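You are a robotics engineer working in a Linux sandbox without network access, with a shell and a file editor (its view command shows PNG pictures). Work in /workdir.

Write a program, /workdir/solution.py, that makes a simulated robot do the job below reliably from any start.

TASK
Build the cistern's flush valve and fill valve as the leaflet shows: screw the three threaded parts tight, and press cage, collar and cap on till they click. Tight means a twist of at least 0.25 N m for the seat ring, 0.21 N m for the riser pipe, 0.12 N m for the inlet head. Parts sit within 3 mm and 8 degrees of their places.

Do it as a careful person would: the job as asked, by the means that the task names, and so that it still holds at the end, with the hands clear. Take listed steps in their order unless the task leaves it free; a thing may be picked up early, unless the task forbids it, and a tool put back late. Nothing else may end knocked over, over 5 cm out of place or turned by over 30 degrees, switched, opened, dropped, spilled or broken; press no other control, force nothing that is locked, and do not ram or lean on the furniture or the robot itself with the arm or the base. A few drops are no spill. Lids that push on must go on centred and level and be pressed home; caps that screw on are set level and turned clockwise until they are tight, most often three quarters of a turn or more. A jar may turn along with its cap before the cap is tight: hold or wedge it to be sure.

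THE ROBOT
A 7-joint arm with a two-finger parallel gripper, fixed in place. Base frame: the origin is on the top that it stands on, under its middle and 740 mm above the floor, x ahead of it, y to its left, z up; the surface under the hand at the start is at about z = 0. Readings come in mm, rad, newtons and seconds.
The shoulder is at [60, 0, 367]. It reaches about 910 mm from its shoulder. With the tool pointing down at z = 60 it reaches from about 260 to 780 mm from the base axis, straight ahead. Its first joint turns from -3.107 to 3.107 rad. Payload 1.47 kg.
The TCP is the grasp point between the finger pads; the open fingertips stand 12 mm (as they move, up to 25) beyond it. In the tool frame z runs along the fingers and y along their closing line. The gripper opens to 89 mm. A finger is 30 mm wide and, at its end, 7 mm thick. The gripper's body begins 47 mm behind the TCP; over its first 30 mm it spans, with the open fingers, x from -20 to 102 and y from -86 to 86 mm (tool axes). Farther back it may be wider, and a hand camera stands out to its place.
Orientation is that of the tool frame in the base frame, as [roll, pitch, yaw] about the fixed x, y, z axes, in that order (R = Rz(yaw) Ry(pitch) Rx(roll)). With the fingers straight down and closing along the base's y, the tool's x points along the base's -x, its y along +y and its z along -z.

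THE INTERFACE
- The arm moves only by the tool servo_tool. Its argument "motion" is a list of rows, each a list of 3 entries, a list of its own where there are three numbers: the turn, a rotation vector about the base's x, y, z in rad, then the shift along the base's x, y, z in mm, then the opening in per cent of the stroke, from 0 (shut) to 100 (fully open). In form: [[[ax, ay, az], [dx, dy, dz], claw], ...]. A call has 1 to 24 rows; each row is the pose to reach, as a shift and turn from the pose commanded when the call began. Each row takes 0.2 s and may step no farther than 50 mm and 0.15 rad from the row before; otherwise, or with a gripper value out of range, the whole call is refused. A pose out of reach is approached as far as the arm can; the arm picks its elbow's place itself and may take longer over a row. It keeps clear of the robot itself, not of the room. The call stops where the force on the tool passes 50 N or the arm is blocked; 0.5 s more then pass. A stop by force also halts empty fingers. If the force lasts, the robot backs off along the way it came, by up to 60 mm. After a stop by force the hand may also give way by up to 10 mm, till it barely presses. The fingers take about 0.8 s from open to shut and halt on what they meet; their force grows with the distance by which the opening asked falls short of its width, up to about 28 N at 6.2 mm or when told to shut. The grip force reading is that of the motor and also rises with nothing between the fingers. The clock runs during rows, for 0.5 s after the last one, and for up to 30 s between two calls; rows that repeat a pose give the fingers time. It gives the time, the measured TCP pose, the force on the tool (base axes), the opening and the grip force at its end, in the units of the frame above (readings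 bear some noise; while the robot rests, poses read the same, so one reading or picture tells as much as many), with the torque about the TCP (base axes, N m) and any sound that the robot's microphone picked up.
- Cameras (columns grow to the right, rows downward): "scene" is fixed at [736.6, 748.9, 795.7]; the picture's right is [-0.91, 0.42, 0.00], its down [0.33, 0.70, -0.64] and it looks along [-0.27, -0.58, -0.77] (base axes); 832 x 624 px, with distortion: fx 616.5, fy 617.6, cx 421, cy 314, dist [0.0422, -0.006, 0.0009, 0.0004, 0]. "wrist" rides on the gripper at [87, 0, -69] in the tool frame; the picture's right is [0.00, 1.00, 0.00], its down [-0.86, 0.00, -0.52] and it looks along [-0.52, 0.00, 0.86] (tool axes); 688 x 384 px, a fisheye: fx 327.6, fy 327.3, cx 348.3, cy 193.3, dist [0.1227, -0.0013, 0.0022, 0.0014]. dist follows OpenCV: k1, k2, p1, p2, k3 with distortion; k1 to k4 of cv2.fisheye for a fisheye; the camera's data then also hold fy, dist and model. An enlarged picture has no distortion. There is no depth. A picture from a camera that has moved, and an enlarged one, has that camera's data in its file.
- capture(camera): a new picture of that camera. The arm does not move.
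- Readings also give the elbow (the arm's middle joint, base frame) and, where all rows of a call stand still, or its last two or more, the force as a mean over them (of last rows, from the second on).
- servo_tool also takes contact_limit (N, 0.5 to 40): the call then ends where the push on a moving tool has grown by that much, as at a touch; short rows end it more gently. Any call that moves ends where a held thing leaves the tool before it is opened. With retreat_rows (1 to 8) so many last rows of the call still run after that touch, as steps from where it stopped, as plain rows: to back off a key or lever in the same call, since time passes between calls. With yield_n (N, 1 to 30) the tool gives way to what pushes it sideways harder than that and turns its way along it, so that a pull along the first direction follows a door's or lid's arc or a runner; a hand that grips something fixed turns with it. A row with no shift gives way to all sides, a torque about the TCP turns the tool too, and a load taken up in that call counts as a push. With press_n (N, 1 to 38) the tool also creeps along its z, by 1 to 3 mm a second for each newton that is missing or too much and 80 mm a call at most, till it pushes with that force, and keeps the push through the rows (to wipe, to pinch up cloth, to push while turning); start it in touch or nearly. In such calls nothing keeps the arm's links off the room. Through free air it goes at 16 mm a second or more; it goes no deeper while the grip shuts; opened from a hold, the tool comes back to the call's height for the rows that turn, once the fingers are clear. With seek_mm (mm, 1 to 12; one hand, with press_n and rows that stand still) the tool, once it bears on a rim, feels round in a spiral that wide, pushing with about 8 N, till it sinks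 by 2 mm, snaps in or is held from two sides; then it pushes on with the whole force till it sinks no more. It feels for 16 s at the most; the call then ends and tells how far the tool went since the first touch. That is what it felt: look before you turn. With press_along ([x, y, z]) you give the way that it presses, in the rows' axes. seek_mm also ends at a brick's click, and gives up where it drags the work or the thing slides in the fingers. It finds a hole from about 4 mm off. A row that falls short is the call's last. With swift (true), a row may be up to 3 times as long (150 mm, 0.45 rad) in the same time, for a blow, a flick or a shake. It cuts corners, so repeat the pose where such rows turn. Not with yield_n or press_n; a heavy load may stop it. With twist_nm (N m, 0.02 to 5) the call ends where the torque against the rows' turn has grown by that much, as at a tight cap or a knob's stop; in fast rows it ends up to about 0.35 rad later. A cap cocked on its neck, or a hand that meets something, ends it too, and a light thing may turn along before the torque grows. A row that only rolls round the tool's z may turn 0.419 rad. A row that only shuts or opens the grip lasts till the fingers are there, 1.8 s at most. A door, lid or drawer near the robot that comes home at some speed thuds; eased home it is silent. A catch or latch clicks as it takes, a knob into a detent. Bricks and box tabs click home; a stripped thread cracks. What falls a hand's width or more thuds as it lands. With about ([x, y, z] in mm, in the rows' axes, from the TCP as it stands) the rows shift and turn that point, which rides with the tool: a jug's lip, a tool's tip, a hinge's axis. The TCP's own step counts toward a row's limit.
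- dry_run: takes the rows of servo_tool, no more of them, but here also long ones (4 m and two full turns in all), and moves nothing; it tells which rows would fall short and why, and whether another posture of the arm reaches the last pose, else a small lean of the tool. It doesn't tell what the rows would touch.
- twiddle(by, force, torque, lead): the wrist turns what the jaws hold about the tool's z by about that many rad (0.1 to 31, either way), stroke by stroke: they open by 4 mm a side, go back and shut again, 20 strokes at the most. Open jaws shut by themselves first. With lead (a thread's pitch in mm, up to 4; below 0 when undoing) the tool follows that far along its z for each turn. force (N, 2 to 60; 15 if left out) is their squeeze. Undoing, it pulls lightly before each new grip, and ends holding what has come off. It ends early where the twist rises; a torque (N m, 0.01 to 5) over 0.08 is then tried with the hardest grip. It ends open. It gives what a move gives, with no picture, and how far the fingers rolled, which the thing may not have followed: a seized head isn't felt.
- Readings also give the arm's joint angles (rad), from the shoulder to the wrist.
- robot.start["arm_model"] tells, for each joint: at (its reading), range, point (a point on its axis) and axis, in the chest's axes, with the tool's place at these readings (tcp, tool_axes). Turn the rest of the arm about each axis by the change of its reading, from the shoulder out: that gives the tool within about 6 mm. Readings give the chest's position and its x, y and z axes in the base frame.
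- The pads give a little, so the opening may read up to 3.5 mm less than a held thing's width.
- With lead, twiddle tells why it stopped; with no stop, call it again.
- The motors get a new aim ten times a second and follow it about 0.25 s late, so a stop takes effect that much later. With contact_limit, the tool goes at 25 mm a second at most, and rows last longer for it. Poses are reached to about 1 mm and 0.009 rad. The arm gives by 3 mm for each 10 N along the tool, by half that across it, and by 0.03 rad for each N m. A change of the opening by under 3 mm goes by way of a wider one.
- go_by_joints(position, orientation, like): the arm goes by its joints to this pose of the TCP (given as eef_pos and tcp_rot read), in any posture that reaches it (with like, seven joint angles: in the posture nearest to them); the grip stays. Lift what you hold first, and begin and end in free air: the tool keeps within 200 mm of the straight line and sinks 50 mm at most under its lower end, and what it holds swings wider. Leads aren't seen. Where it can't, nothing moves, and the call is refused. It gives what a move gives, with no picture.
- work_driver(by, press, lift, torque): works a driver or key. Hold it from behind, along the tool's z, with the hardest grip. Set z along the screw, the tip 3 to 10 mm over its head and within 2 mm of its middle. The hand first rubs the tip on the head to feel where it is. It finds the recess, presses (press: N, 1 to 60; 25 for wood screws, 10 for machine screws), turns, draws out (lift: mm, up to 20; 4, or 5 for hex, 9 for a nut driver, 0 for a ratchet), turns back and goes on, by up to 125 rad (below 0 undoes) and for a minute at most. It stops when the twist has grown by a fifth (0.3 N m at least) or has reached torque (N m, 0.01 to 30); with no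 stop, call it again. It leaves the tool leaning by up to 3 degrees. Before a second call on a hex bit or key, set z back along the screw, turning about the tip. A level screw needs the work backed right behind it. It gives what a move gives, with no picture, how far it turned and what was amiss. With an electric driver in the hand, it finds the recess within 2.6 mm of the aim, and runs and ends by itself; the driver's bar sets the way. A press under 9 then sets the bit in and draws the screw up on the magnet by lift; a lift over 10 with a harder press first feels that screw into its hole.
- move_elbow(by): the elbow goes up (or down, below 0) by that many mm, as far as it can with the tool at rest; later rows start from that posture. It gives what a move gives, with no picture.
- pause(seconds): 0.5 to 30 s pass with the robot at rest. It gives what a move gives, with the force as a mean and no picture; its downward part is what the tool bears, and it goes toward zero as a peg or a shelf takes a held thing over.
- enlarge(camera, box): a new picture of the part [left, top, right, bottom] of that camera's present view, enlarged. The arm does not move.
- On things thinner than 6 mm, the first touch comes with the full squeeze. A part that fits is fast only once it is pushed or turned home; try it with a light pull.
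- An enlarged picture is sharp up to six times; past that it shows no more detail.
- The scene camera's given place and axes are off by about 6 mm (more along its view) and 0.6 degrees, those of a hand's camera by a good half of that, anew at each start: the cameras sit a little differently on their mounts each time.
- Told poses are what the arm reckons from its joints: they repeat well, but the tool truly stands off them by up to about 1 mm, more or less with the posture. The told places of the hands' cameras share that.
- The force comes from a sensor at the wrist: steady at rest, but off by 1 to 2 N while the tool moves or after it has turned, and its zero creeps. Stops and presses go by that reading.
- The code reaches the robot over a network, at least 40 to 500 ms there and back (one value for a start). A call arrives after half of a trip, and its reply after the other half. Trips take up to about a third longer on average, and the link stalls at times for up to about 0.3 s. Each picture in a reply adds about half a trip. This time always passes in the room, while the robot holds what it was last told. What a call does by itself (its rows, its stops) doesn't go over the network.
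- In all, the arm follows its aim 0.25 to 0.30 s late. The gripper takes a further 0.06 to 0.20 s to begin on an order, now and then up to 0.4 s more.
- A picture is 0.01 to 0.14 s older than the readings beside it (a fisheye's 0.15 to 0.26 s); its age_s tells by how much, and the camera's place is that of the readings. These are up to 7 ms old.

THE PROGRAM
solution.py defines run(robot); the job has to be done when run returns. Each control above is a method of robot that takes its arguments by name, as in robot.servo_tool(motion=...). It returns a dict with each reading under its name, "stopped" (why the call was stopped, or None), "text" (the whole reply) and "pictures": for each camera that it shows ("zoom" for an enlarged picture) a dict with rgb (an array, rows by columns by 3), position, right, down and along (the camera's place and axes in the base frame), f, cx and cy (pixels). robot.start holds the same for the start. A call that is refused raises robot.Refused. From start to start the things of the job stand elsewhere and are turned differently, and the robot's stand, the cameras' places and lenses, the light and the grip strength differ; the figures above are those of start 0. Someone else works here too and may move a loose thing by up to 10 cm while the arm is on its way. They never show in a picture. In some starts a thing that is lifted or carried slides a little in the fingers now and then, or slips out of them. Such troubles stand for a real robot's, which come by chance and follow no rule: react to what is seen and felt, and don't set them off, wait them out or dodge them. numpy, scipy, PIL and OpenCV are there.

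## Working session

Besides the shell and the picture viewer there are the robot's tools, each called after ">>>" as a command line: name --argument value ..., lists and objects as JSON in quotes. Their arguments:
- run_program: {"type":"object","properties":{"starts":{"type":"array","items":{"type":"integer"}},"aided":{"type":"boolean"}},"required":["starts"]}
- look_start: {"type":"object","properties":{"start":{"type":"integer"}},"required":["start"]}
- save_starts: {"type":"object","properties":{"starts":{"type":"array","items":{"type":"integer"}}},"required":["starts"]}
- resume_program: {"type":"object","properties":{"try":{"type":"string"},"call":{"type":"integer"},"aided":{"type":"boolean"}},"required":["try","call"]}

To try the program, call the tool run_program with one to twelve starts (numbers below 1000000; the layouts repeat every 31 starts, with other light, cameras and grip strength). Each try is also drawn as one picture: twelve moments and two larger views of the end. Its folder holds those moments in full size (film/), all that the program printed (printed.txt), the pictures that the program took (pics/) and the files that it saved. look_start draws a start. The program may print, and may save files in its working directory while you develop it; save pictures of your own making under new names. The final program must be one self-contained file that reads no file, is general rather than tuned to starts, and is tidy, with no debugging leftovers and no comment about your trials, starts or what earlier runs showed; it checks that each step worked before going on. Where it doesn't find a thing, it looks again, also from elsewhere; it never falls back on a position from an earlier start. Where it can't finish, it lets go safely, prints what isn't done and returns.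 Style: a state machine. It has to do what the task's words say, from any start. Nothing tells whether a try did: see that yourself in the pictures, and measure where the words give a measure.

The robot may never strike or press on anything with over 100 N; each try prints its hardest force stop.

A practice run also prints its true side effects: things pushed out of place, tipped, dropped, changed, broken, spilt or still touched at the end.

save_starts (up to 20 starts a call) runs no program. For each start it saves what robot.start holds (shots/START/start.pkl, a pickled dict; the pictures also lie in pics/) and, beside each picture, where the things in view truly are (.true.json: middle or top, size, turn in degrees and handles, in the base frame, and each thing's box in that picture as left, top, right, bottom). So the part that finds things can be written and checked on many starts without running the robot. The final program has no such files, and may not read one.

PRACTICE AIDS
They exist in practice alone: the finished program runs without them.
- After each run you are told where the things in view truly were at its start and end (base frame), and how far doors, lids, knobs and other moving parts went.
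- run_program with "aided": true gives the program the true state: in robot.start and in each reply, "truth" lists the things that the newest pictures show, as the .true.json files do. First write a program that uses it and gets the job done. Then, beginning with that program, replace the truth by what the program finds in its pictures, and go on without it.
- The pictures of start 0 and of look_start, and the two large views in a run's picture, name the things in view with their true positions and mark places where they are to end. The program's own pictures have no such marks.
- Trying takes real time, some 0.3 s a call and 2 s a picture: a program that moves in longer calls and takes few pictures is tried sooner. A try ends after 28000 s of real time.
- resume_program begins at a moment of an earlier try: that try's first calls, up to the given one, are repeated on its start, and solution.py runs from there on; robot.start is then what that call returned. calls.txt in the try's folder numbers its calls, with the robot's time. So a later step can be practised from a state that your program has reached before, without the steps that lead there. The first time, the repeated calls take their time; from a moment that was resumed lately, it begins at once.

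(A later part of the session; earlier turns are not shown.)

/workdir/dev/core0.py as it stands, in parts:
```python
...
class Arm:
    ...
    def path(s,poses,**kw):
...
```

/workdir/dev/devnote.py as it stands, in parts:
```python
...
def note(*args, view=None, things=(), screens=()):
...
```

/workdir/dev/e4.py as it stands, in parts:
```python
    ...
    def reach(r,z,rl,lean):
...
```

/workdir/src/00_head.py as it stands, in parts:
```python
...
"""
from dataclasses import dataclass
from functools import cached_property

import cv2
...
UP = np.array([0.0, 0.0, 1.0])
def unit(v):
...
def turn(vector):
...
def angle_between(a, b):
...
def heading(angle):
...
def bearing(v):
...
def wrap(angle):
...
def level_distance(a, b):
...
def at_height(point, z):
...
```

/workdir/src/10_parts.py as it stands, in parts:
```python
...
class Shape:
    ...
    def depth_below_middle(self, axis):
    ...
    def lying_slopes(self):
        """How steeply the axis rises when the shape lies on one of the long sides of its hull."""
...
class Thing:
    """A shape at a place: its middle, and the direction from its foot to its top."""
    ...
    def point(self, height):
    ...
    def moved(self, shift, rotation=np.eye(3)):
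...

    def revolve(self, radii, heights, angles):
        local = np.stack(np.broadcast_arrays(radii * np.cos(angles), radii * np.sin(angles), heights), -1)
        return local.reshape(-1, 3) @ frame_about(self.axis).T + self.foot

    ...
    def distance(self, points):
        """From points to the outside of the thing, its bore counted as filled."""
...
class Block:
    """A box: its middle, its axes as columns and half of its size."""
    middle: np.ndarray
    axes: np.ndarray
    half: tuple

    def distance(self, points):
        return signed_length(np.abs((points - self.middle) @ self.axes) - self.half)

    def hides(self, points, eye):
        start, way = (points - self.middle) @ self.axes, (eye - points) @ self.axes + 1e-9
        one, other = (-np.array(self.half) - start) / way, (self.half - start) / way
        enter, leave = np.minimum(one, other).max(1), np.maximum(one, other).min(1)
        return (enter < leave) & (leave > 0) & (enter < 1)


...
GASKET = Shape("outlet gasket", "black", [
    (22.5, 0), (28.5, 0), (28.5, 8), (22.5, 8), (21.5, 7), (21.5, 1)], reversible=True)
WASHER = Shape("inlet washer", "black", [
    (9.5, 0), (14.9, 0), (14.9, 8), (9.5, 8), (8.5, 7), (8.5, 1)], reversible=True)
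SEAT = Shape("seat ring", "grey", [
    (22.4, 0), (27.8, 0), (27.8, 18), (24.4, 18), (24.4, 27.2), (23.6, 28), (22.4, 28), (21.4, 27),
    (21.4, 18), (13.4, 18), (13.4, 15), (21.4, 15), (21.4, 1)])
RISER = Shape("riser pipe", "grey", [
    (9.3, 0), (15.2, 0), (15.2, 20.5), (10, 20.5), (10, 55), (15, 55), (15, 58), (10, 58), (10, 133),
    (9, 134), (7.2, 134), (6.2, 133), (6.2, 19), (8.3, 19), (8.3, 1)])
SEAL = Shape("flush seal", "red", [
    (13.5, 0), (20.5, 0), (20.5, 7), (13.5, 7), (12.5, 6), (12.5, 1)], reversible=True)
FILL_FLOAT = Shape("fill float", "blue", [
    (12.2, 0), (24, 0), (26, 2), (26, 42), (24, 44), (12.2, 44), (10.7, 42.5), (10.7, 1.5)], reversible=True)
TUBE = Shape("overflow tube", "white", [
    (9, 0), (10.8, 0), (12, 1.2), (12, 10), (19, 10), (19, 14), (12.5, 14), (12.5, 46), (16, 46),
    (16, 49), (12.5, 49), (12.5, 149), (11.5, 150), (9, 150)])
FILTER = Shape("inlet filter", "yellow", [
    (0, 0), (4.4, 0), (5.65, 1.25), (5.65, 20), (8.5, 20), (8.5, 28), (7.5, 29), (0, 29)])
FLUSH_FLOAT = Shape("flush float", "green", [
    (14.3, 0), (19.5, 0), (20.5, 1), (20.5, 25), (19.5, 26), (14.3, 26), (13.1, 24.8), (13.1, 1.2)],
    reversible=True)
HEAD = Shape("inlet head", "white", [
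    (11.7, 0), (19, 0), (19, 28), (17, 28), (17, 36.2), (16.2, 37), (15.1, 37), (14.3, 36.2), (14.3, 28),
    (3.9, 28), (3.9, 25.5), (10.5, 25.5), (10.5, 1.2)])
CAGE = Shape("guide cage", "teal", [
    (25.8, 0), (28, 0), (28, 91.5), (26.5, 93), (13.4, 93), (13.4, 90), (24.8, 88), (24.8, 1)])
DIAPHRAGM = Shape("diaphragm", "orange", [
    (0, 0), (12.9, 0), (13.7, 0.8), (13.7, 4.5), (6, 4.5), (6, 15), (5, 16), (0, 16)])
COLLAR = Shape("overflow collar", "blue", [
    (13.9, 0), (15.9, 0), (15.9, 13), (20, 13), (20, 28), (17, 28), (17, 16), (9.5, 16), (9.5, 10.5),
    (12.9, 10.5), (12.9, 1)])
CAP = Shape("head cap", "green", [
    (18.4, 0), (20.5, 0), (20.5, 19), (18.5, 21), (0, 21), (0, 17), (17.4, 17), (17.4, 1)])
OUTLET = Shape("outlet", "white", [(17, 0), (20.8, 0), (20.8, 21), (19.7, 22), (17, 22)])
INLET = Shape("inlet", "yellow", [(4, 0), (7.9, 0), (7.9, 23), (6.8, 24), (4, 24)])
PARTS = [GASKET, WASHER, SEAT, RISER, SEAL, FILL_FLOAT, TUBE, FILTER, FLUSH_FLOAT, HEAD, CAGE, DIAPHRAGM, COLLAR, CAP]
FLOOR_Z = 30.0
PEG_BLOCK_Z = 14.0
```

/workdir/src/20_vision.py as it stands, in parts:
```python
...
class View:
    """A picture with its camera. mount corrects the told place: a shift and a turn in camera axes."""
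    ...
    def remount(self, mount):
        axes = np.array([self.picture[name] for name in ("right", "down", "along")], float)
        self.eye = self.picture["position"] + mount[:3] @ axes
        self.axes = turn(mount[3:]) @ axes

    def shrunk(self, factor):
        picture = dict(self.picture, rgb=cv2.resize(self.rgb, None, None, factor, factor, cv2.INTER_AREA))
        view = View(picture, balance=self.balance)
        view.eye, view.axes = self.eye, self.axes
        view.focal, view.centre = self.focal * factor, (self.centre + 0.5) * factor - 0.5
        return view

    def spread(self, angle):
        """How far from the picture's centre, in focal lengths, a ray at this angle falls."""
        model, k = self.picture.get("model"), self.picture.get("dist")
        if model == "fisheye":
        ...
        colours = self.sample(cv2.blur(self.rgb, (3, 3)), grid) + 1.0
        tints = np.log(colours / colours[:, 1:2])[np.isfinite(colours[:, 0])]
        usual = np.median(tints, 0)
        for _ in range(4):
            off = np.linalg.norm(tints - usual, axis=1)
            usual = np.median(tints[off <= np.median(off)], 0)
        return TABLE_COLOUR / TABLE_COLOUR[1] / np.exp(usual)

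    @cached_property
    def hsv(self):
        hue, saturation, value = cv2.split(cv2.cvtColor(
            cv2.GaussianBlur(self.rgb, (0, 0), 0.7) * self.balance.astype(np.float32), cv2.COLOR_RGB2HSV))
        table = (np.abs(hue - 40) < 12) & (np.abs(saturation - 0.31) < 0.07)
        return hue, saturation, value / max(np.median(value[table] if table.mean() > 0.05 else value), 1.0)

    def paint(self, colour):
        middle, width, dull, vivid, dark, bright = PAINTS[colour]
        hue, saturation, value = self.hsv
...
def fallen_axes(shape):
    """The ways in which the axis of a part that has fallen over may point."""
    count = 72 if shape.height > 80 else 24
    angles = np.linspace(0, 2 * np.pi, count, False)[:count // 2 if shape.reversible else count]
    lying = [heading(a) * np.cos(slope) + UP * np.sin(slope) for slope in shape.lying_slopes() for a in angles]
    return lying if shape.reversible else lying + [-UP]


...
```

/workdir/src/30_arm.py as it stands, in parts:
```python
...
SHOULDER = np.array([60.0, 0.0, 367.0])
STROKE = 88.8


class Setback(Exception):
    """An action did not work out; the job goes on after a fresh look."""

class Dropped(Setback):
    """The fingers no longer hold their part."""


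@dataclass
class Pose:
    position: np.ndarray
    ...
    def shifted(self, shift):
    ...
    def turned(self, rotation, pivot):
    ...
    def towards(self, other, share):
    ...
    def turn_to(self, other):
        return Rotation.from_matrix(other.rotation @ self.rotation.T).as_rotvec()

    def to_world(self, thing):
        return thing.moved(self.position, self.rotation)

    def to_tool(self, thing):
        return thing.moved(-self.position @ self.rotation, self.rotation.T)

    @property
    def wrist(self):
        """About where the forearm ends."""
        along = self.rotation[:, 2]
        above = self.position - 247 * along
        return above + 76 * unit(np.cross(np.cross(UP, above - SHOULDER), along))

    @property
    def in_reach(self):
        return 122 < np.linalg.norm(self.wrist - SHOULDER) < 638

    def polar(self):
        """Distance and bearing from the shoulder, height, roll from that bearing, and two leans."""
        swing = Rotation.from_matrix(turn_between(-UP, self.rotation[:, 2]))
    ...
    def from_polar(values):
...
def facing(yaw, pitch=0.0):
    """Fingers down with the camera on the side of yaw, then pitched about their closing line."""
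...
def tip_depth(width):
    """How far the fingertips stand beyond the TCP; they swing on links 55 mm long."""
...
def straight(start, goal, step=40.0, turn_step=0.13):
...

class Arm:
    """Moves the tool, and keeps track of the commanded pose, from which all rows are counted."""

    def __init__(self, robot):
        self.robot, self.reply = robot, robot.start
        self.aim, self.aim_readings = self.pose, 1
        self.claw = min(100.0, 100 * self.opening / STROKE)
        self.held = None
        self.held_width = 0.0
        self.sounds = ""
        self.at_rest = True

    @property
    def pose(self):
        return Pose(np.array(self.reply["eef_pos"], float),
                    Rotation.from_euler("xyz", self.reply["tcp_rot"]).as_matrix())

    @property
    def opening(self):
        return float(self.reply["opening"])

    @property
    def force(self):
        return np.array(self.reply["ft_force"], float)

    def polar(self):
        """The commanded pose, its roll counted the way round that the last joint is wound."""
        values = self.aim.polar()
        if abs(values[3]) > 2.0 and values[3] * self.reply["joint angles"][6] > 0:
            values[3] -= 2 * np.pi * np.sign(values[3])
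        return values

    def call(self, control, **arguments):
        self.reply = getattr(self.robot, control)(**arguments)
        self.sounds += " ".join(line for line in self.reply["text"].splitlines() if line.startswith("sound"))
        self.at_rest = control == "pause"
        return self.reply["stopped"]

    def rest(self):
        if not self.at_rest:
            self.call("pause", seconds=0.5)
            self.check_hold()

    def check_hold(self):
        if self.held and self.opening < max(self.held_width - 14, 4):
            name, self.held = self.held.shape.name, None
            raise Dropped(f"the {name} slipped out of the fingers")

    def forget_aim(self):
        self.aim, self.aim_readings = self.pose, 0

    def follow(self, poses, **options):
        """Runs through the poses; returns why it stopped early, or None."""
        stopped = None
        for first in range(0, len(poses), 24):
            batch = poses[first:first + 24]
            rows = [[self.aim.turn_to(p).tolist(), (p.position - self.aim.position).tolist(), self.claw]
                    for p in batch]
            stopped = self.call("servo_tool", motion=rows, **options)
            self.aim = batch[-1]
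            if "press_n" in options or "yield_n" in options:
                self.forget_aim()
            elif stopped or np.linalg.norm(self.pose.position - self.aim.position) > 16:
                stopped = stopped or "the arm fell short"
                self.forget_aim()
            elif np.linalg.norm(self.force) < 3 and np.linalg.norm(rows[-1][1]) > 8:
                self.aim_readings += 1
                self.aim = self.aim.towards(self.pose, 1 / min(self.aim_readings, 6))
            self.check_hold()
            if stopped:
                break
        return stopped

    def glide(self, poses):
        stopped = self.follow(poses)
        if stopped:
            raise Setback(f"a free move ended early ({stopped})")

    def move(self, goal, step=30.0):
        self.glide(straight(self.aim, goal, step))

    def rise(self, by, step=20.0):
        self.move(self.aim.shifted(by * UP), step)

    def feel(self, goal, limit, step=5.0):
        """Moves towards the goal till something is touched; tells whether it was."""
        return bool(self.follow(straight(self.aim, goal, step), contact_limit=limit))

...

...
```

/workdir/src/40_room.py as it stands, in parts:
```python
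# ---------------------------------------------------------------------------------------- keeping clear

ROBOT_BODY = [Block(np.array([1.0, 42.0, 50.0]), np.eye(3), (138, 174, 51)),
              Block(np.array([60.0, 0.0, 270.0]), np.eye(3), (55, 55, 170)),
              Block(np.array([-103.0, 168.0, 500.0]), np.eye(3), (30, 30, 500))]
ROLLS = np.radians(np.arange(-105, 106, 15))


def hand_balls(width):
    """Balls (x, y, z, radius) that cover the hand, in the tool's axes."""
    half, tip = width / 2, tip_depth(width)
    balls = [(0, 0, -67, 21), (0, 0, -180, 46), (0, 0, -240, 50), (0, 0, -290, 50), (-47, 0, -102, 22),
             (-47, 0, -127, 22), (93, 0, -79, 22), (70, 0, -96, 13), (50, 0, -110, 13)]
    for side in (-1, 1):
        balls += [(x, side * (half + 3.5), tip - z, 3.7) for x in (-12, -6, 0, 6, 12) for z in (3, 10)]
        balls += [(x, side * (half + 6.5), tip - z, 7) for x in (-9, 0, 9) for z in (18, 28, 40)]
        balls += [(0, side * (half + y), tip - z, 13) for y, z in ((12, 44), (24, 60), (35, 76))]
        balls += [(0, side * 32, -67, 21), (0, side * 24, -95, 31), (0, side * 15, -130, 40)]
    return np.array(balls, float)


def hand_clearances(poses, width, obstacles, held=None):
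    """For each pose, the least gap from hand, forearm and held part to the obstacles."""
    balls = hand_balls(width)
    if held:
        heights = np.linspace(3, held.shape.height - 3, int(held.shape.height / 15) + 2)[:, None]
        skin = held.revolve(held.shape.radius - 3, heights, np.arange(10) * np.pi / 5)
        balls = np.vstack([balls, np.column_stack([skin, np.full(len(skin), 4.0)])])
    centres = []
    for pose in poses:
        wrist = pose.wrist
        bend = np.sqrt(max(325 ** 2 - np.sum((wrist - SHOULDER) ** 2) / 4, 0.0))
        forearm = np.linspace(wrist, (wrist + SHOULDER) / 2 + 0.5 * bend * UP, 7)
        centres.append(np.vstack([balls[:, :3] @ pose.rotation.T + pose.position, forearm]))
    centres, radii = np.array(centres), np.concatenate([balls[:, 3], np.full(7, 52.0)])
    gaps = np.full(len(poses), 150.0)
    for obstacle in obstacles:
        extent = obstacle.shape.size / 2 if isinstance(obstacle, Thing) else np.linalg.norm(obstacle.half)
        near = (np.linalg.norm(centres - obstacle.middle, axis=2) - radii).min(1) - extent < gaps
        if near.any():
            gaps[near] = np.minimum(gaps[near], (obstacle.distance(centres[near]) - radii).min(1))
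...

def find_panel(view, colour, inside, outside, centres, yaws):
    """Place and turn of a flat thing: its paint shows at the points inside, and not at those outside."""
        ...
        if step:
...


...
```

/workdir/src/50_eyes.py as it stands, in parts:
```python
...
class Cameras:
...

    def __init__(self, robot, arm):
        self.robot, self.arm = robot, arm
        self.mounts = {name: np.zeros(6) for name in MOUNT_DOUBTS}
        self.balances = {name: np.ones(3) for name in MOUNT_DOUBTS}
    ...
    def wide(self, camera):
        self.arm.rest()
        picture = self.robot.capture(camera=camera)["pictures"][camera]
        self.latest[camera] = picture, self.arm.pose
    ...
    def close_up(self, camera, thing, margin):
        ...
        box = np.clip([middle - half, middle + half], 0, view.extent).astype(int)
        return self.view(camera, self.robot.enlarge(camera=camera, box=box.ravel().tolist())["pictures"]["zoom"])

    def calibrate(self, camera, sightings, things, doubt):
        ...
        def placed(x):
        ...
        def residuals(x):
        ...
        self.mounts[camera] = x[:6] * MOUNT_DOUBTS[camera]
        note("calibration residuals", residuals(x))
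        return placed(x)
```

```bash
cd /workdir && cp -r src dev/src_old1 && python3 - <<'E'
p='src/00_head.py'; s=open(p).read()
s=s.replace("from dataclasses import dataclass\nfrom functools import cached_property\n","from collections import Counter\nfrom dataclasses import dataclass\nfrom enum import Enum, auto\nfrom functools import cache, cached_property\nfrom itertools import product\n")
open(p,'w').write(s)

p='src/10_parts.py'; s=open(p).read()
s=s.replace("@dataclass\nclass Thing","@dataclass(eq=False)\nclass Thing").replace("@dataclass\nclass Block","@dataclass(eq=False)\nclass Block")
s=s.replace('[(17, 0), (20.8, 0), (20.8, 21), (19.7, 22), (17, 22)]','[(16.95, 0.7), (20.7, 0.7), (20.7, 20.6), (19.7, 21.5), (16.95, 21.5)]')
s=s.replace('[(4, 0), (7.9, 0), (7.9, 23), (6.8, 24), (4, 24)]','[(4.2, 0.7), (7.9, 0.7), (7.9, 22), (6.75, 23.4), (4.2, 23.4)]')
s=s.replace('''    @property
    def lean(self):''','''    @property
    def highest(self):
        return self.middle[2] + self.shape.depth_below_middle(-self.axis)

    @property
    def lean(self):''')
s=s.replace('''    def revolve(self, radii''','''    def pivoted(self, rotation, pivot):
        return self.moved(pivot - rotation @ pivot, rotation)

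    def revolve(self, radii''')
s=s.replace('''    half: tuple

''','''    half: tuple

    @property
    def highest(self):
        return self.middle[2] + np.abs(self.axes[2]) @ self.half

''')
open(p,'w').write(s)

p='src/20_vision.py'; s=open(p).read()
s=s.replace('''        self.axes = turn(mount[3:]) @ axes

    def shrunk(self, factor):
        picture = dict(self.picture, rgb=cv2.resize(self.rgb, None, None, factor, factor, cv2.INTER_AREA))
        view = View(picture, balance=self.balance)
        view.eye, view.axes = self.eye, self.axes
        view.focal, view.centre = self.focal * factor, (self.centre + 0.5) * factor - 0.5
        return view
''','''        self.axes = turn(mount[3:]) @ axes
        self.smaller = {}

    def shrunk(self, factor):
        factor = 2 ** (round(4 * np.log2(factor)) / 4)
        if factor not in self.smaller:
            picture = dict(self.picture, rgb=cv2.resize(self.rgb, None, None, factor, factor, cv2.INTER_AREA))
            view = self.smaller[factor] = View(picture, balance=self.balance)
            view.eye, view.axes = self.eye, self.axes
            view.focal, view.centre = self.focal * factor, (self.centre + 0.5) * factor - 0.5
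        return self.smaller[factor]
''')
s=s.replace('''    angles = np.linspace(0, 2 * np.pi, count, False)[:count // 2 if shape.reversible else count]
    lying = [heading(a) * np.cos(slope) + UP * np.sin(slope) for slope in shape.lying_slopes() for a in angles]
    return''','''    slopes = shape.lying_slopes() + ([0.7, 1.1] if shape.height < 22 else [])
    lying = [heading(angle) * np.cos(slope) + UP * np.sin(slope)
             for slope in slopes for angle in np.linspace(0, 2 * np.pi, count, False)]
    return''')
open(p,'w').write(s)

p='src/30_arm.py'; s=open(p).read()
s=s.replace('''class Dropped(Setback):
    """The fingers no longer hold their part."""


''','')
s=s.replace("@dataclass\nclass Pose","@dataclass(eq=False)\nclass Pose")
s=s.replace('''    @property
    def wrist(self):''','''    @cached_property
    def wrist(self):''')
s=s.replace("        return 122 < np.linalg.norm(self.wrist - SHOULDER) < 638","        return level_distance(self.wrist, SHOULDER) > 120 and np.linalg.norm(self.wrist - SHOULDER) < 638")
s=s.replace("STROKE = 88.8\n","STROKE = 88.8\nPALM_DEPTH = 47.0\n")
s=s[:s.index('class Arm:')]+'''class Arm:
    """Moves the tool, and keeps track of the commanded pose, from which all rows are counted."""

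    def __init__(self, robot):
        self.robot, self.reply = robot, robot.start
        self.aim, self.aim_readings = self.pose, 1
        self.claw = min(100.0, 100 * self.opening / STROKE)
        self.held = None
        self.held_width = 0.0
        self.clicks = 0
        self.at_rest = True

    @property
    def pose(self):
        return Pose(np.array(self.reply["eef_pos"], float),
                    Rotation.from_euler("xyz", self.reply["tcp_rot"]).as_matrix())

    @property
    def opening(self):
        return float(self.reply["opening"])

    @property
    def roll(self):
        return self.aim.polar()[3]

    @property
    def forearm_twist(self):
        return abs(self.reply["joint angles"][4])

    def ask(self, control, **arguments):
        """Calls the robot, and counts the parts that are heard to click home or to come off again."""
        reply = getattr(self.robot, control)(**arguments)
        heard = str(reply.get("heard"))
        self.clicks += heard.count("snap") - heard.count("pop")
        return reply

    def act(self, control, **arguments):
        """Calls a control that gives readings; returns why it ended early, or an empty text."""
        self.reply = self.ask(control, **arguments)
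        self.at_rest = control == "pause"
        return self.reply["stopped"] or ("the arm fell short" if "out of reach" in self.reply["text"] else "")

    def rest(self):
        if not self.at_rest:
            self.act("pause", seconds=0.5)
            self.check_hold()

    def check_hold(self):
        left = "left the tool" in str(self.reply["stopped"])
        if self.held and left:
            self.act("pause", seconds=1.0)
        if self.held and self.opening < max(self.held_width - 20, 4):
            name, self.held = self.held.shape.name, None
            raise Setback(f"the {name} slipped out of the fingers")

    def forget_aim(self):
        self.aim, self.aim_readings = self.pose, 0

    def rows(self, poses):
        return [[self.aim.turn_to(p).tolist(), (p.position - self.aim.position).tolist(), self.claw] for p in poses]

    def can_reach(self, poses):
        some = poses[::-(len(poses) // 24 + 1)][::-1]
        return "fall short" not in self.ask("dry_run", motion=self.rows(some))["text"]

    def follow(self, poses, **options):
        """Runs through the poses; returns why it stopped early, or an empty text."""
        for first in range(0, len(poses), 24):
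            batch = poses[first:first + 24]
            stopped = self.act("servo_tool", motion=self.rows(batch), **options)
            self.update_aim([self.aim] + batch, stopped)
            self.check_hold()
            if stopped:
                return stopped
        return ""

    def update_aim(self, path, stopped):
        now = self.pose
        if "on the row's line" in stopped:
            line = path[:1] + [pose for a, b in zip(path, path[1:]) for pose in straight(a, b, 0.25)]
            self.aim = min(line, key=lambda pose: np.linalg.norm(pose.position - now.position))
        elif stopped or np.linalg.norm(now.position - path[-1].position) > 16:
            self.forget_aim()
        elif np.linalg.norm(self.reply["ft_force"]) < 1.5 and np.linalg.norm(now.position - path[0].position) > 8:
            self.aim_readings += 1
            self.aim = path[-1].towards(now, 1 / min(self.aim_readings, 6))
        else:
            self.aim = path[-1]

    def glide(self, poses):
        stopped = self.follow(poses)
        if stopped:
            raise Setback(f"a free move ended early ({stopped})")

    def move(self, goal, step=30.0):
        self.glide(straight(self.aim, goal, step))

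    def rise(self, by, step=20.0):
        self.move(self.aim.shifted(by * UP), step)

    def feel(self, legs, limit):
        """Moves along legs (goal, length of a row) till something is touched; tells whether it was."""
        poses = [self.aim]
        for goal, step in legs:
            poses += straight(poses[-1], goal, step)
        return bool(self.follow(poses[1:], contact_limit=limit))

    def spin(self, angle, step, sink=0.0, **options):
        """Rolls clockwise round the tool's axis; tells whether the twist ended it."""
        goal = self.aim.shifted(-sink * UP)
        poses = [Pose(self.aim.towards(goal, share).position, self.aim.rotation @ turn(share * angle * UP))
                 for share in np.linspace(0, 1, int(abs(angle) / step) + 2)[1:]]
        return "torque" in self.follow(poses, **options)

    def set_claw(self, width):
        """Sets the opening that the fingers take during the next move."""
        self.held = None
        self.claw = float(np.clip(100 * width / STROKE, 0, 100))

    def open_to(self, width):
        self.set_claw(width)
        self.follow([self.aim])

    def straighten(self):
        """Changes to the posture in which the whole arm stands in one upright plane."""
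        _, azimuth, _, roll, *_ = self.aim.polar()
        self.act("go_by_joints", position=self.aim.position.tolist(), like=[azimuth, -0.3, 0, 2.3, 0, 1.2, -roll],
                 orientation=Rotation.from_matrix(self.aim.rotation).as_euler("xyz").tolist())
        self.forget_aim()
        self.check_hold()

    def fingers(self):
        pose, half = self.pose, self.opening / 2
        return [Block(pose.position + pose.rotation @ [0, side * (half + y), tip_depth(self.opening) - z],
                      pose.rotation, size)
                for side in (-1, 1) for y, z, size in ((3.5, 25, (16, 4.2, 26)), (10, 45, (16, 9, 34)))]


'''
open(p,'w').write(s)

p='src/40_room.py'; s=open(p).read()
tail=s[s.index('def find_panel'):]
open('src/25_panels.py','w').write(tail)
open(p,'w').write('''# ---------------------------------------------------------------------------------------- keeping clear

ROBOT_BODY = [Block(np.array([1.0, 42.0, 50.0]), np.eye(3), (138, 174, 51)),
              Block(np.array([60.0, 0.0, 270.0]), np.eye(3), (55, 55, 170)),
              Block(np.array([-103.0, 168.0, 500.0]), np.eye(3), (30, 30, 500))]
ROLLS = np.radians(np.arange(-135, 136, 15))


def roll_cost(roll):
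    """Wide rolls bring the last joint near its end, and tempt the wrist to flip."""
    return 2 * np.abs(roll) + 20 * np.maximum(np.abs(roll) - 1.6, 0)


@cache
def hand_balls(width):
    """Balls (x, y, z, radius) that cover the hand, in the tool's axes."""
    half, tip = width / 2, tip_depth(width)
    balls = [(0, 0, -68, 21), (0, 0, -180, 46), (0, 0, -240, 50), (0, 0, -290, 50), (-47, 0, -102, 22),
             (-47, 0, -127, 22), (93, 0, -79, 24), (70, 0, -96, 13), (50, 0, -110, 13)]
    for side in (-1, 1):
        balls += [(x, side * (half + y), tip - 0.5, 0.5) for x in (-14.6, 14.6) for y in (0.5, 6.5)]
        balls += [(x, side * (half + 3.5), tip - z, 3.5) for x in (-11.5, -6, 0, 6, 11.5) for z in (3.5, 10)]
        balls += [(x, side * (half + 7), tip - z, 7) for x in (-9, 0, 9) for z in (18, 28, 40)]
        balls += [(0, side * (half + y), tip - z, 13) for y, z in ((13, 44), (24, 60), (35, 76))]
        balls += [(0, side * 32, -68, 21), (0, side * 24, -95, 31), (0, side * 15, -130, 40)]
    return np.array(balls, float)


def hand_clearances(poses, width, obstacles, held=None):
    """For each pose, the least gap from hand, forearm and held part to the obstacles."""
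    balls = hand_balls(width)
    if held:
        heights = np.linspace(3, held.shape.height - 3, int(held.shape.height / 15) + 2)[:, None]
        skin = held.revolve(held.shape.radius - 3, heights, np.arange(10) * np.pi / 5)
        balls = np.vstack([balls, np.column_stack([skin, np.full(len(skin), 4.0)])])
    centres = np.zeros((len(poses), len(balls) + 7, 3))
    for row, pose in zip(centres, poses):
        bend = np.sqrt(max(325 ** 2 - np.sum((pose.wrist - SHOULDER) ** 2) / 4, 0.0))
        row[:-7] = balls[:, :3] @ pose.rotation.T + pose.position
        row[-7:] = np.linspace(pose.wrist, (pose.wrist + SHOULDER) / 2 + 0.5 * bend * UP, 7)
    gaps = np.full(len(poses), 60.0)
    for obstacle in obstacles:
        radii = np.append(balls[:, 3], np.full(7, -np.inf if obstacle in ROBOT_BODY else 52.0))
        extent = obstacle.shape.size / 2 if isinstance(obstacle, Thing) else np.linalg.norm(obstacle.half)
        which, ball = np.nonzero(np.linalg.norm(centres - obstacle.middle, axis=2) - radii - extent < gaps[:, None])
        np.minimum.at(gaps, which, obstacle.distance(centres[which, ball]) - radii[ball])
    return gaps


def lowest_of_hand(pose, width):
    balls = hand_balls(width)
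    return float((balls[:, :3] @ pose.rotation[2] - balls[:, 3]).min() + pose.position[2])


def sweep(start, goal):
    """Poses from one set of polar values to another, slow at both ends and never beyond reach."""
    change = goal - start
    length = np.linalg.norm([change[0], change[1] * max(start[0], goal[0]), change[2]])
    angle = abs(change[1] + change[3]) + np.hypot(*change[4:]) + abs(change[1]) * np.abs([start[4:], goal[4:]]).max()
    count = max(length / 44, angle / 0.14)
    steps = np.array([0.5, *np.ones(int(count)), 0.5] if count > 0.5 else [1.0])
    poses = []
    for share in np.cumsum(steps) / steps.sum():
        values = start + share * change
        while np.linalg.norm(Pose.from_polar(values).wrist - SHOULDER) > 640 and values[0] > 300:
            values[0] -= 2
        poses.append(Pose.from_polar(values))
    return poses


def route(start, goal, width, obstacles, zones, held):
    """Up, across and down again, at the least height that clears the obstacles well and passes over the zones."""
    tight = min(10.0, hand_clearances([start, goal], width, obstacles, held).min() - 2)
    first, last = start.polar(), goal.polar()
    best = (-np.inf, None)
    for height in np.arange(max(first[2], last[2]), max(first[2], last[2], 440) + 1, 20):
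        corners = [first, first.copy(), last.copy(), last]
        for corner in corners[1:3]:
            corner[0] += np.clip(230 - corner[0], 0, 0.4 * (height - corner[2]))
            corner[2] = height
        up, across, down = (sweep(a, b) if np.abs(a - b).max() > 1e-6 else [] for a, b in zip(corners, corners[1:]))
        poses = up + across + down or [goal]
        gaps = hand_clearances(poses, width, obstacles, held)
        spare = min(gaps.min() - tight, gaps[len(up) + 1:len(up) + len(across) - 2].min(initial=99) - 28,
                    hand_clearances(across[1:-1], width, zones, held).min(initial=99) - 6)
        if spare > best[0] + 1 or spare >= 0:
            best = spare, poses
        if spare >= 0:
            break
    return [pose for a, b in zip([start] + best[1], best[1]) for pose in straight(a, b, 47, 0.144)]


''')

p='src/50_eyes.py'; s=open(p).read()
s=s.replace('''    def __init__(self, robot, arm):
        self.robot, self.arm = robot, arm
''','''    def __init__(self, arm):
        self.arm = arm
''')
s=s.replace('self.robot.capture(camera=camera)','self.arm.ask("capture", camera=camera)').replace('self.robot.enlarge(camera=camera,','self.arm.ask("enlarge", camera=camera,')
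s=s.replace('        note("calibration residuals", residuals(x))\n','        note("mount", camera, self.mounts[camera][:3], 1000 * self.mounts[camera][3:], [t.foot for t in placed(x)], np.abs(residuals(x)).max())\n')
open(p,'w').write(s)
E
cat > src/60_steps.py <<'E'
# ---------------------------------------------------------------------------------------- the leaflet

@dataclass(frozen=True)
class Step:
    part: Shape
    stub: Shape           # the stub of the valve to which the part belongs
    guide: Shape          # the part is lined up with the top of this one,
    sink: float           # has surely gone on or in when its foot is this far below that top,
    rest: float           # and ends with its foot at this height
    grasp: float          # the fingertips go down to this height on the part,
    width: float          # where it has this diameter
    straddle: float       # the opening with which the fingertips can press on its top
    twist: float = 0.0    # for a threaded part, the twist that counts as tight
    clicks: bool = False


STEPS = [
    Step(GASKET, OUTLET, OUTLET, 10, 30, 1.3, 57, 45),
    Step(WASHER, INLET, INLET, 10, 30, 1.3, 30, 20),
    Step(SEAT, OUTLET, OUTLET, 5.5, 38, 3, 55.6, 38, twist=0.25),
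    Step(RISER, INLET, INLET, 7, 38, 98, 20, 6, twist=0.21),
    Step(SEAL, OUTLET, SEAT, 1.3, 56, 2.6, 40, 8),
    Step(FILL_FLOAT, INLET, RISER, 30, 94, 18, 51, 28),
    Step(TUBE, OUTLET, SEAL, 7, 53, 114, 25, 10),
    Step(FILTER, INLET, RISER, 10, 152, 19.5, 17, 2),
    Step(FLUSH_FLOAT, OUTLET, TUBE, 30, 103, 13, 40, 29),
    Step(HEAD, INLET, RISER, 6, 158, 6, 38, 20, twist=0.12),
    Step(CAGE, OUTLET, TUBE, 141, 56, 78, 56, 44, clicks=True),
    Step(DIAPHRAGM, INLET, HEAD, 3.5, 186, 6.5, 12, 2),
    Step(COLLAR, OUTLET, TUBE, 6, 193, 13, 40, 26, clicks=True),
    Step(CAP, INLET, HEAD, 5, 186, 4, 41, 14, clicks=True),
]
STEP_OF = {step.part: step for step in STEPS}
STUB_OFFSETS = {OUTLET: -55.0, INLET: 60.0}
THREAD_LENGTH = 6.0
THREAD_LEAD = 2.0 / (2 * np.pi)


E
cat > src/65_grips.py <<'E'
# ---------------------------------------------------------------------------------------- taking hold

UPRIGHT = 0.15
TALL = 65.0


@dataclass(eq=False)
class Grip:
    """A way to take a thing: the hand's pose and pitch, the thing's width there, and the opening before."""
    thing: Thing
    pose: Pose
    pitch: float
    width: float
    opening: float
    cost: float

    @property
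    def from_above(self):
        return self.pitch == 0 and self.thing.lean < UPRIGHT

    def above(self, z):
        """The pose on the way in at which no part of the hand is lower than z."""
        lift = max(z - lowest_of_hand(self.pose, self.opening), 0.0)
        along = self.pose.rotation[:, 2]
        return self.pose.shifted(lift * (along / along[2] if self.pitch < 0 else UP))

    def resembles(self, other):
        return self.thing.shape is other.thing.shape and np.linalg.norm(self.pose.turn_to(other.pose)) < 0.1


def between_fingers(pose, thing):
    """Where the thing is, in the tool's axes, once the fingers have shut on it."""
    held = pose.to_tool(thing)
    end = -1 if thing.shape.reversible and held.axis[2] > 0 else 1
    return Thing(thing.shape, held.middle * [1, 0, 1], end * unit(held.axis * [1, 0, 1]))


def resting_poses(held, width):
    """The hand's poses, at yaw 0, in which the held part stands or else lies on the table at the origin."""
    upright = np.arctan2(held.axis[0], -held.axis[2])
    lying = [wrap(upright + side * (np.pi / 2 - slope)) for slope in held.shape.lying_slopes() for side in (-1, 1)]
    for pitches in ([upright], lying):
        poses = []
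        for pitch in pitches:
            pose = Pose(np.zeros(3), facing(0.0, pitch))
            thing = pose.to_world(held)
            pose = pose.shifted(-at_height(thing.middle, thing.lowest))
            if -0.85 < pitch < 1.15 and lowest_of_hand(pose, width) > 0.3:
                poses.append(pose)
        if poses:
            return poses
    return []


def standing_grips(thing, floor):
    """Grips all round a part that stands; a pitched hand takes it with the lower corners of its fingers."""
    step, azimuth = STEP_OF[thing.shape], bearing(thing.middle - SHOULDER)
    for pitch, roll in product((0, 0.2, -0.2, 0.35, -0.35, 0.5, -0.5, 0.65, -0.65, 0.8, 1.0), ROLLS):
        rotation = facing(azimuth + roll, pitch)
        edge = [-np.sign(pitch) * min(8 + 8 * abs(pitch), 13), 0, tip_depth(step.width)]
        pose = Pose(thing.point(step.grasp) - rotation @ edge, rotation)
        pose = pose.shifted(max(floor + 1.2 - lowest_of_hand(pose, step.width), 0) * UP)
        cost = roll_cost(roll) + (40 + 30 * abs(pitch) + 8 * abs(roll) if pitch else 0)
        for room in (16, 9):
            yield Grip(thing, pose, pitch, step.width, step.width + room, cost - 0.7 * room)


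def fallen_grips(thing, floor):
    """Grips on a part that lies or stands on its head; those that let it be stood up at once come cheaper."""
    shape, azimuth = thing.shape, bearing(thing.middle - SHOULDER)
    on_end = thing.lean > np.pi - UPRIGHT
    if shape.height > TALL and not on_end:
        heights, width = shape.height - np.array([14, 24]), STEP_OF[shape].width
    else:
        widest = shape.section[shape.section[:, 0] == shape.radius, 1]
        heights, width = widest.min() + np.ptp(widest) * np.array([0.2, 0.5, 0.8]), 2 * shape.radius
    rolls = ROLLS[::3] if on_end else wrap(bearing(thing.axis) - azimuth + np.array([0, np.pi]))
    for roll, pitch, height, x, depth in product(rolls[np.abs(rolls) < 2.4], (-0.65, -0.5, -0.25, 0, 0.3, 0.6, 0.8, 1.0),
                                                 heights, (-11, -6, 0, 6, 11), (4, 8, 13)):
        rotation = facing(azimuth + roll, pitch)
        pose = Pose(thing.point(height) - rotation @ [x, 0, tip_depth(width) - depth], rotation)
        held = between_fingers(pose, thing)
        rests = lowest_of_hand(pose, width) > floor + 1.2 and resting_poses(held, width)
        if rests:
            stands = rests[0].to_world(held).lean < UPRIGHT
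            slant = max(abs(pitch), angle_between(rests[0].rotation[:, 2], -UP))
            spare = min(lowest_of_hand(rests[0], width), 4)
            cost = roll_cost(roll) + 20 * slant + 0.6 * abs(x) - depth - 4 * spare + (50 if stands else 150)
            yield Grip(thing, pose, pitch, width, width + 16, cost)


def best_grip(thing, obstacles, bias=lambda grip: 0.0):
    """The easiest grip for which the hand has room, or None."""
    floor = max(z for z in (0.0, PEG_BLOCK_Z, FLOOR_Z) if z < max(thing.lowest, 0) + 3)
    obstacles = [o for o in obstacles if o.highest > thing.lowest + 3]
    grips = [grip for grip in (standing_grips if thing.lean < UPRIGHT else fallen_grips)(thing, floor)
             if grip.pose.in_reach and grip.pose.shifted(40 * UP).in_reach]
    best, least = None, np.inf
    for cost, grip in sorted(((grip.cost + bias(grip), grip) for grip in grips), key=lambda entry: entry[0]):
        if cost >= least:
            break
        way = [grip.pose.shifted(35 * UP), *straight(grip.above(thing.highest + 25), grip.pose, 12)]
        gap = hand_clearances(way, grip.opening, obstacles).min()
        cost += max(18 - gap, 0) + 0.5 * max(np.linalg.norm(grip.pose.wrist - SHOULDER) - 625, 0)
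        if gap > 2.5 and cost < least and hand_clearances(way, grip.opening, [thing]).min() > 0.5:
            best, least = grip, cost
    return best


def best_resting_pose(held, width, spots, obstacles, near):
    """Where to put the held part down, so that it has room and can be taken well afterwards; or None."""
    room = np.full(len(spots), 45.0)
    for obstacle in obstacles:
        berth = 0 if max(obstacle.highest, held.shape.height) < TALL else 55
        room = np.minimum(room, obstacle.distance(spots + 8 * UP) - held.shape.radius - berth)
    costs = 0.05 * np.linalg.norm(spots - at_height(near, 0), axis=1) - 2 * room
    options = []
    for index, rest, roll in product(np.argsort(costs)[:60], resting_poses(held, width), ROLLS[3:-3:2]):
        yaw = bearing(spots[index] - SHOULDER) + roll
        pose = rest.turned(turn(yaw * UP), np.zeros(3)).shifted(spots[index])
        if pose.in_reach and pose.shifted(100 * UP).in_reach:
            options.append((costs[index] + 8 * abs(roll) + 20 * angle_between(pose.rotation[:, 2], -UP), pose))
    gaps = hand_clearances([pose for _, pose in options], width + 16, obstacles, held)
    ranked = sorted(((cost - 2 * min(gap, 30), pose) for (cost, pose), gap in zip(options, gaps) if gap > 6),
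                    key=lambda entry: entry[0])
    for _, pose in ranked[:60:4]:
        grip = best_grip(pose.to_world(held), obstacles)
        if grip and (grip.from_above or grip.thing.lean > UPRIGHT and grip.cost < 110):
            return pose
    return ranked[0][1] if ranked else None


E
```

```text
(no output)
```

```bash
cd /workdir && ls -la src dev && cat build.sh
```

```text
dev:
total 32640
drwxr-xr-x 3 agent agent     4096 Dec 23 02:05 .
drwxr-xr-x 9 agent agent     4096 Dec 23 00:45 ..
-rw-r--r-- 1 agent agent     3337 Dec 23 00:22 core0.py
-rw-r--r-- 1 agent agent     2083 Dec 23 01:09 devnote.py
-rw-r--r-- 1 agent agent     1060 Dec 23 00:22 e1.py
-rw-r--r-- 1 agent agent     2314 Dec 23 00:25 e2.py
-rw-r--r-- 1 agent agent     1848 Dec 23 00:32 e3.py
-rw-r--r-- 1 agent agent     1915 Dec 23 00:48 e4.py
-rw-r--r-- 1 agent agent     1385 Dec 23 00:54 e5.py
-rw-r--r-- 1 agent agent      713 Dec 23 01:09 e6.py
-rw-r--r-- 1 agent agent      854 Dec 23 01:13 e7.py
-rw-r--r-- 1 agent agent     2919 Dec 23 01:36 e8.py
-rw-r--r-- 1 agent agent     1909 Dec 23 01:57 e9.py
-rw-r--r-- 1 agent agent      176 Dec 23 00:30 fix30.npy
-rw-r--r-- 1 agent agent     1196 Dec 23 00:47 lib.py
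-rw-r--r-- 1 agent agent     1146 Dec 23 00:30 m1.py
-rw-r--r-- 1 agent agent     1248 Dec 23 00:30 m2.py
-rw-r--r-- 1 agent agent      423 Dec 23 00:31 m3.py
-rw-r--r-- 1 agent agent     5510 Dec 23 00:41 m4.py
-rw-r--r-- 1 agent agent     2136 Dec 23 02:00 m5.py
-rw-r--r-- 1 agent agent 33311277 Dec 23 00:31 maps.pkl
-rw-r--r-- 1 agent agent     3314 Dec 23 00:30 meas.py
-rw-r--r-- 1 agent agent      691 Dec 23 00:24 mont.py
drwxr-xr-x 2 agent agent     4096 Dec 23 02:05 src_old1
-rw-r--r-- 1 agent agent     1601 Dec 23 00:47 t1.py
-rw-r--r-- 1 agent agent     1702 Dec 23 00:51 t2.py
-rw-r--r-- 1 agent agent     1865 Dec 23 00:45 t_scan.py

src:
total 104
drwxr-xr-x 2 agent agent  4096 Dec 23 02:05 .
drwxr-xr-x 9 agent agent  4096 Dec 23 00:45 ..
-rw-r--r-- 1 agent agent  1654 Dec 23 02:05 00_head.py
-rw-r--r-- 1 agent agent  8828 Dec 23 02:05 10_parts.py
-rw-r--r-- 1 agent agent 14735 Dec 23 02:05 20_vision.py
-rw-r--r-- 1 agent agent  1242 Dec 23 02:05 25_panels.py
-rw-r--r-- 1 agent agent  8558 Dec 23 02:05 30_arm.py
-rw-r--r-- 1 agent agent  4964 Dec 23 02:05 40_room.py
-rw-r--r-- 1 agent agent  3209 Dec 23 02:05 50_eyes.py
-rw-r--r-- 1 agent agent  1762 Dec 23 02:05 60_steps.py
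-rw-r--r-- 1 agent agent  6821 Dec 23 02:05 65_grips.py
-rw-r--r-- 1 agent agent 13216 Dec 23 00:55 70_bench.py
-rw-r--r-- 1 agent agent  5343 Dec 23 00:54 80_job.py
#!/bin/bash
cd /workdir; cat src/*.py "$@" > solution.py
```

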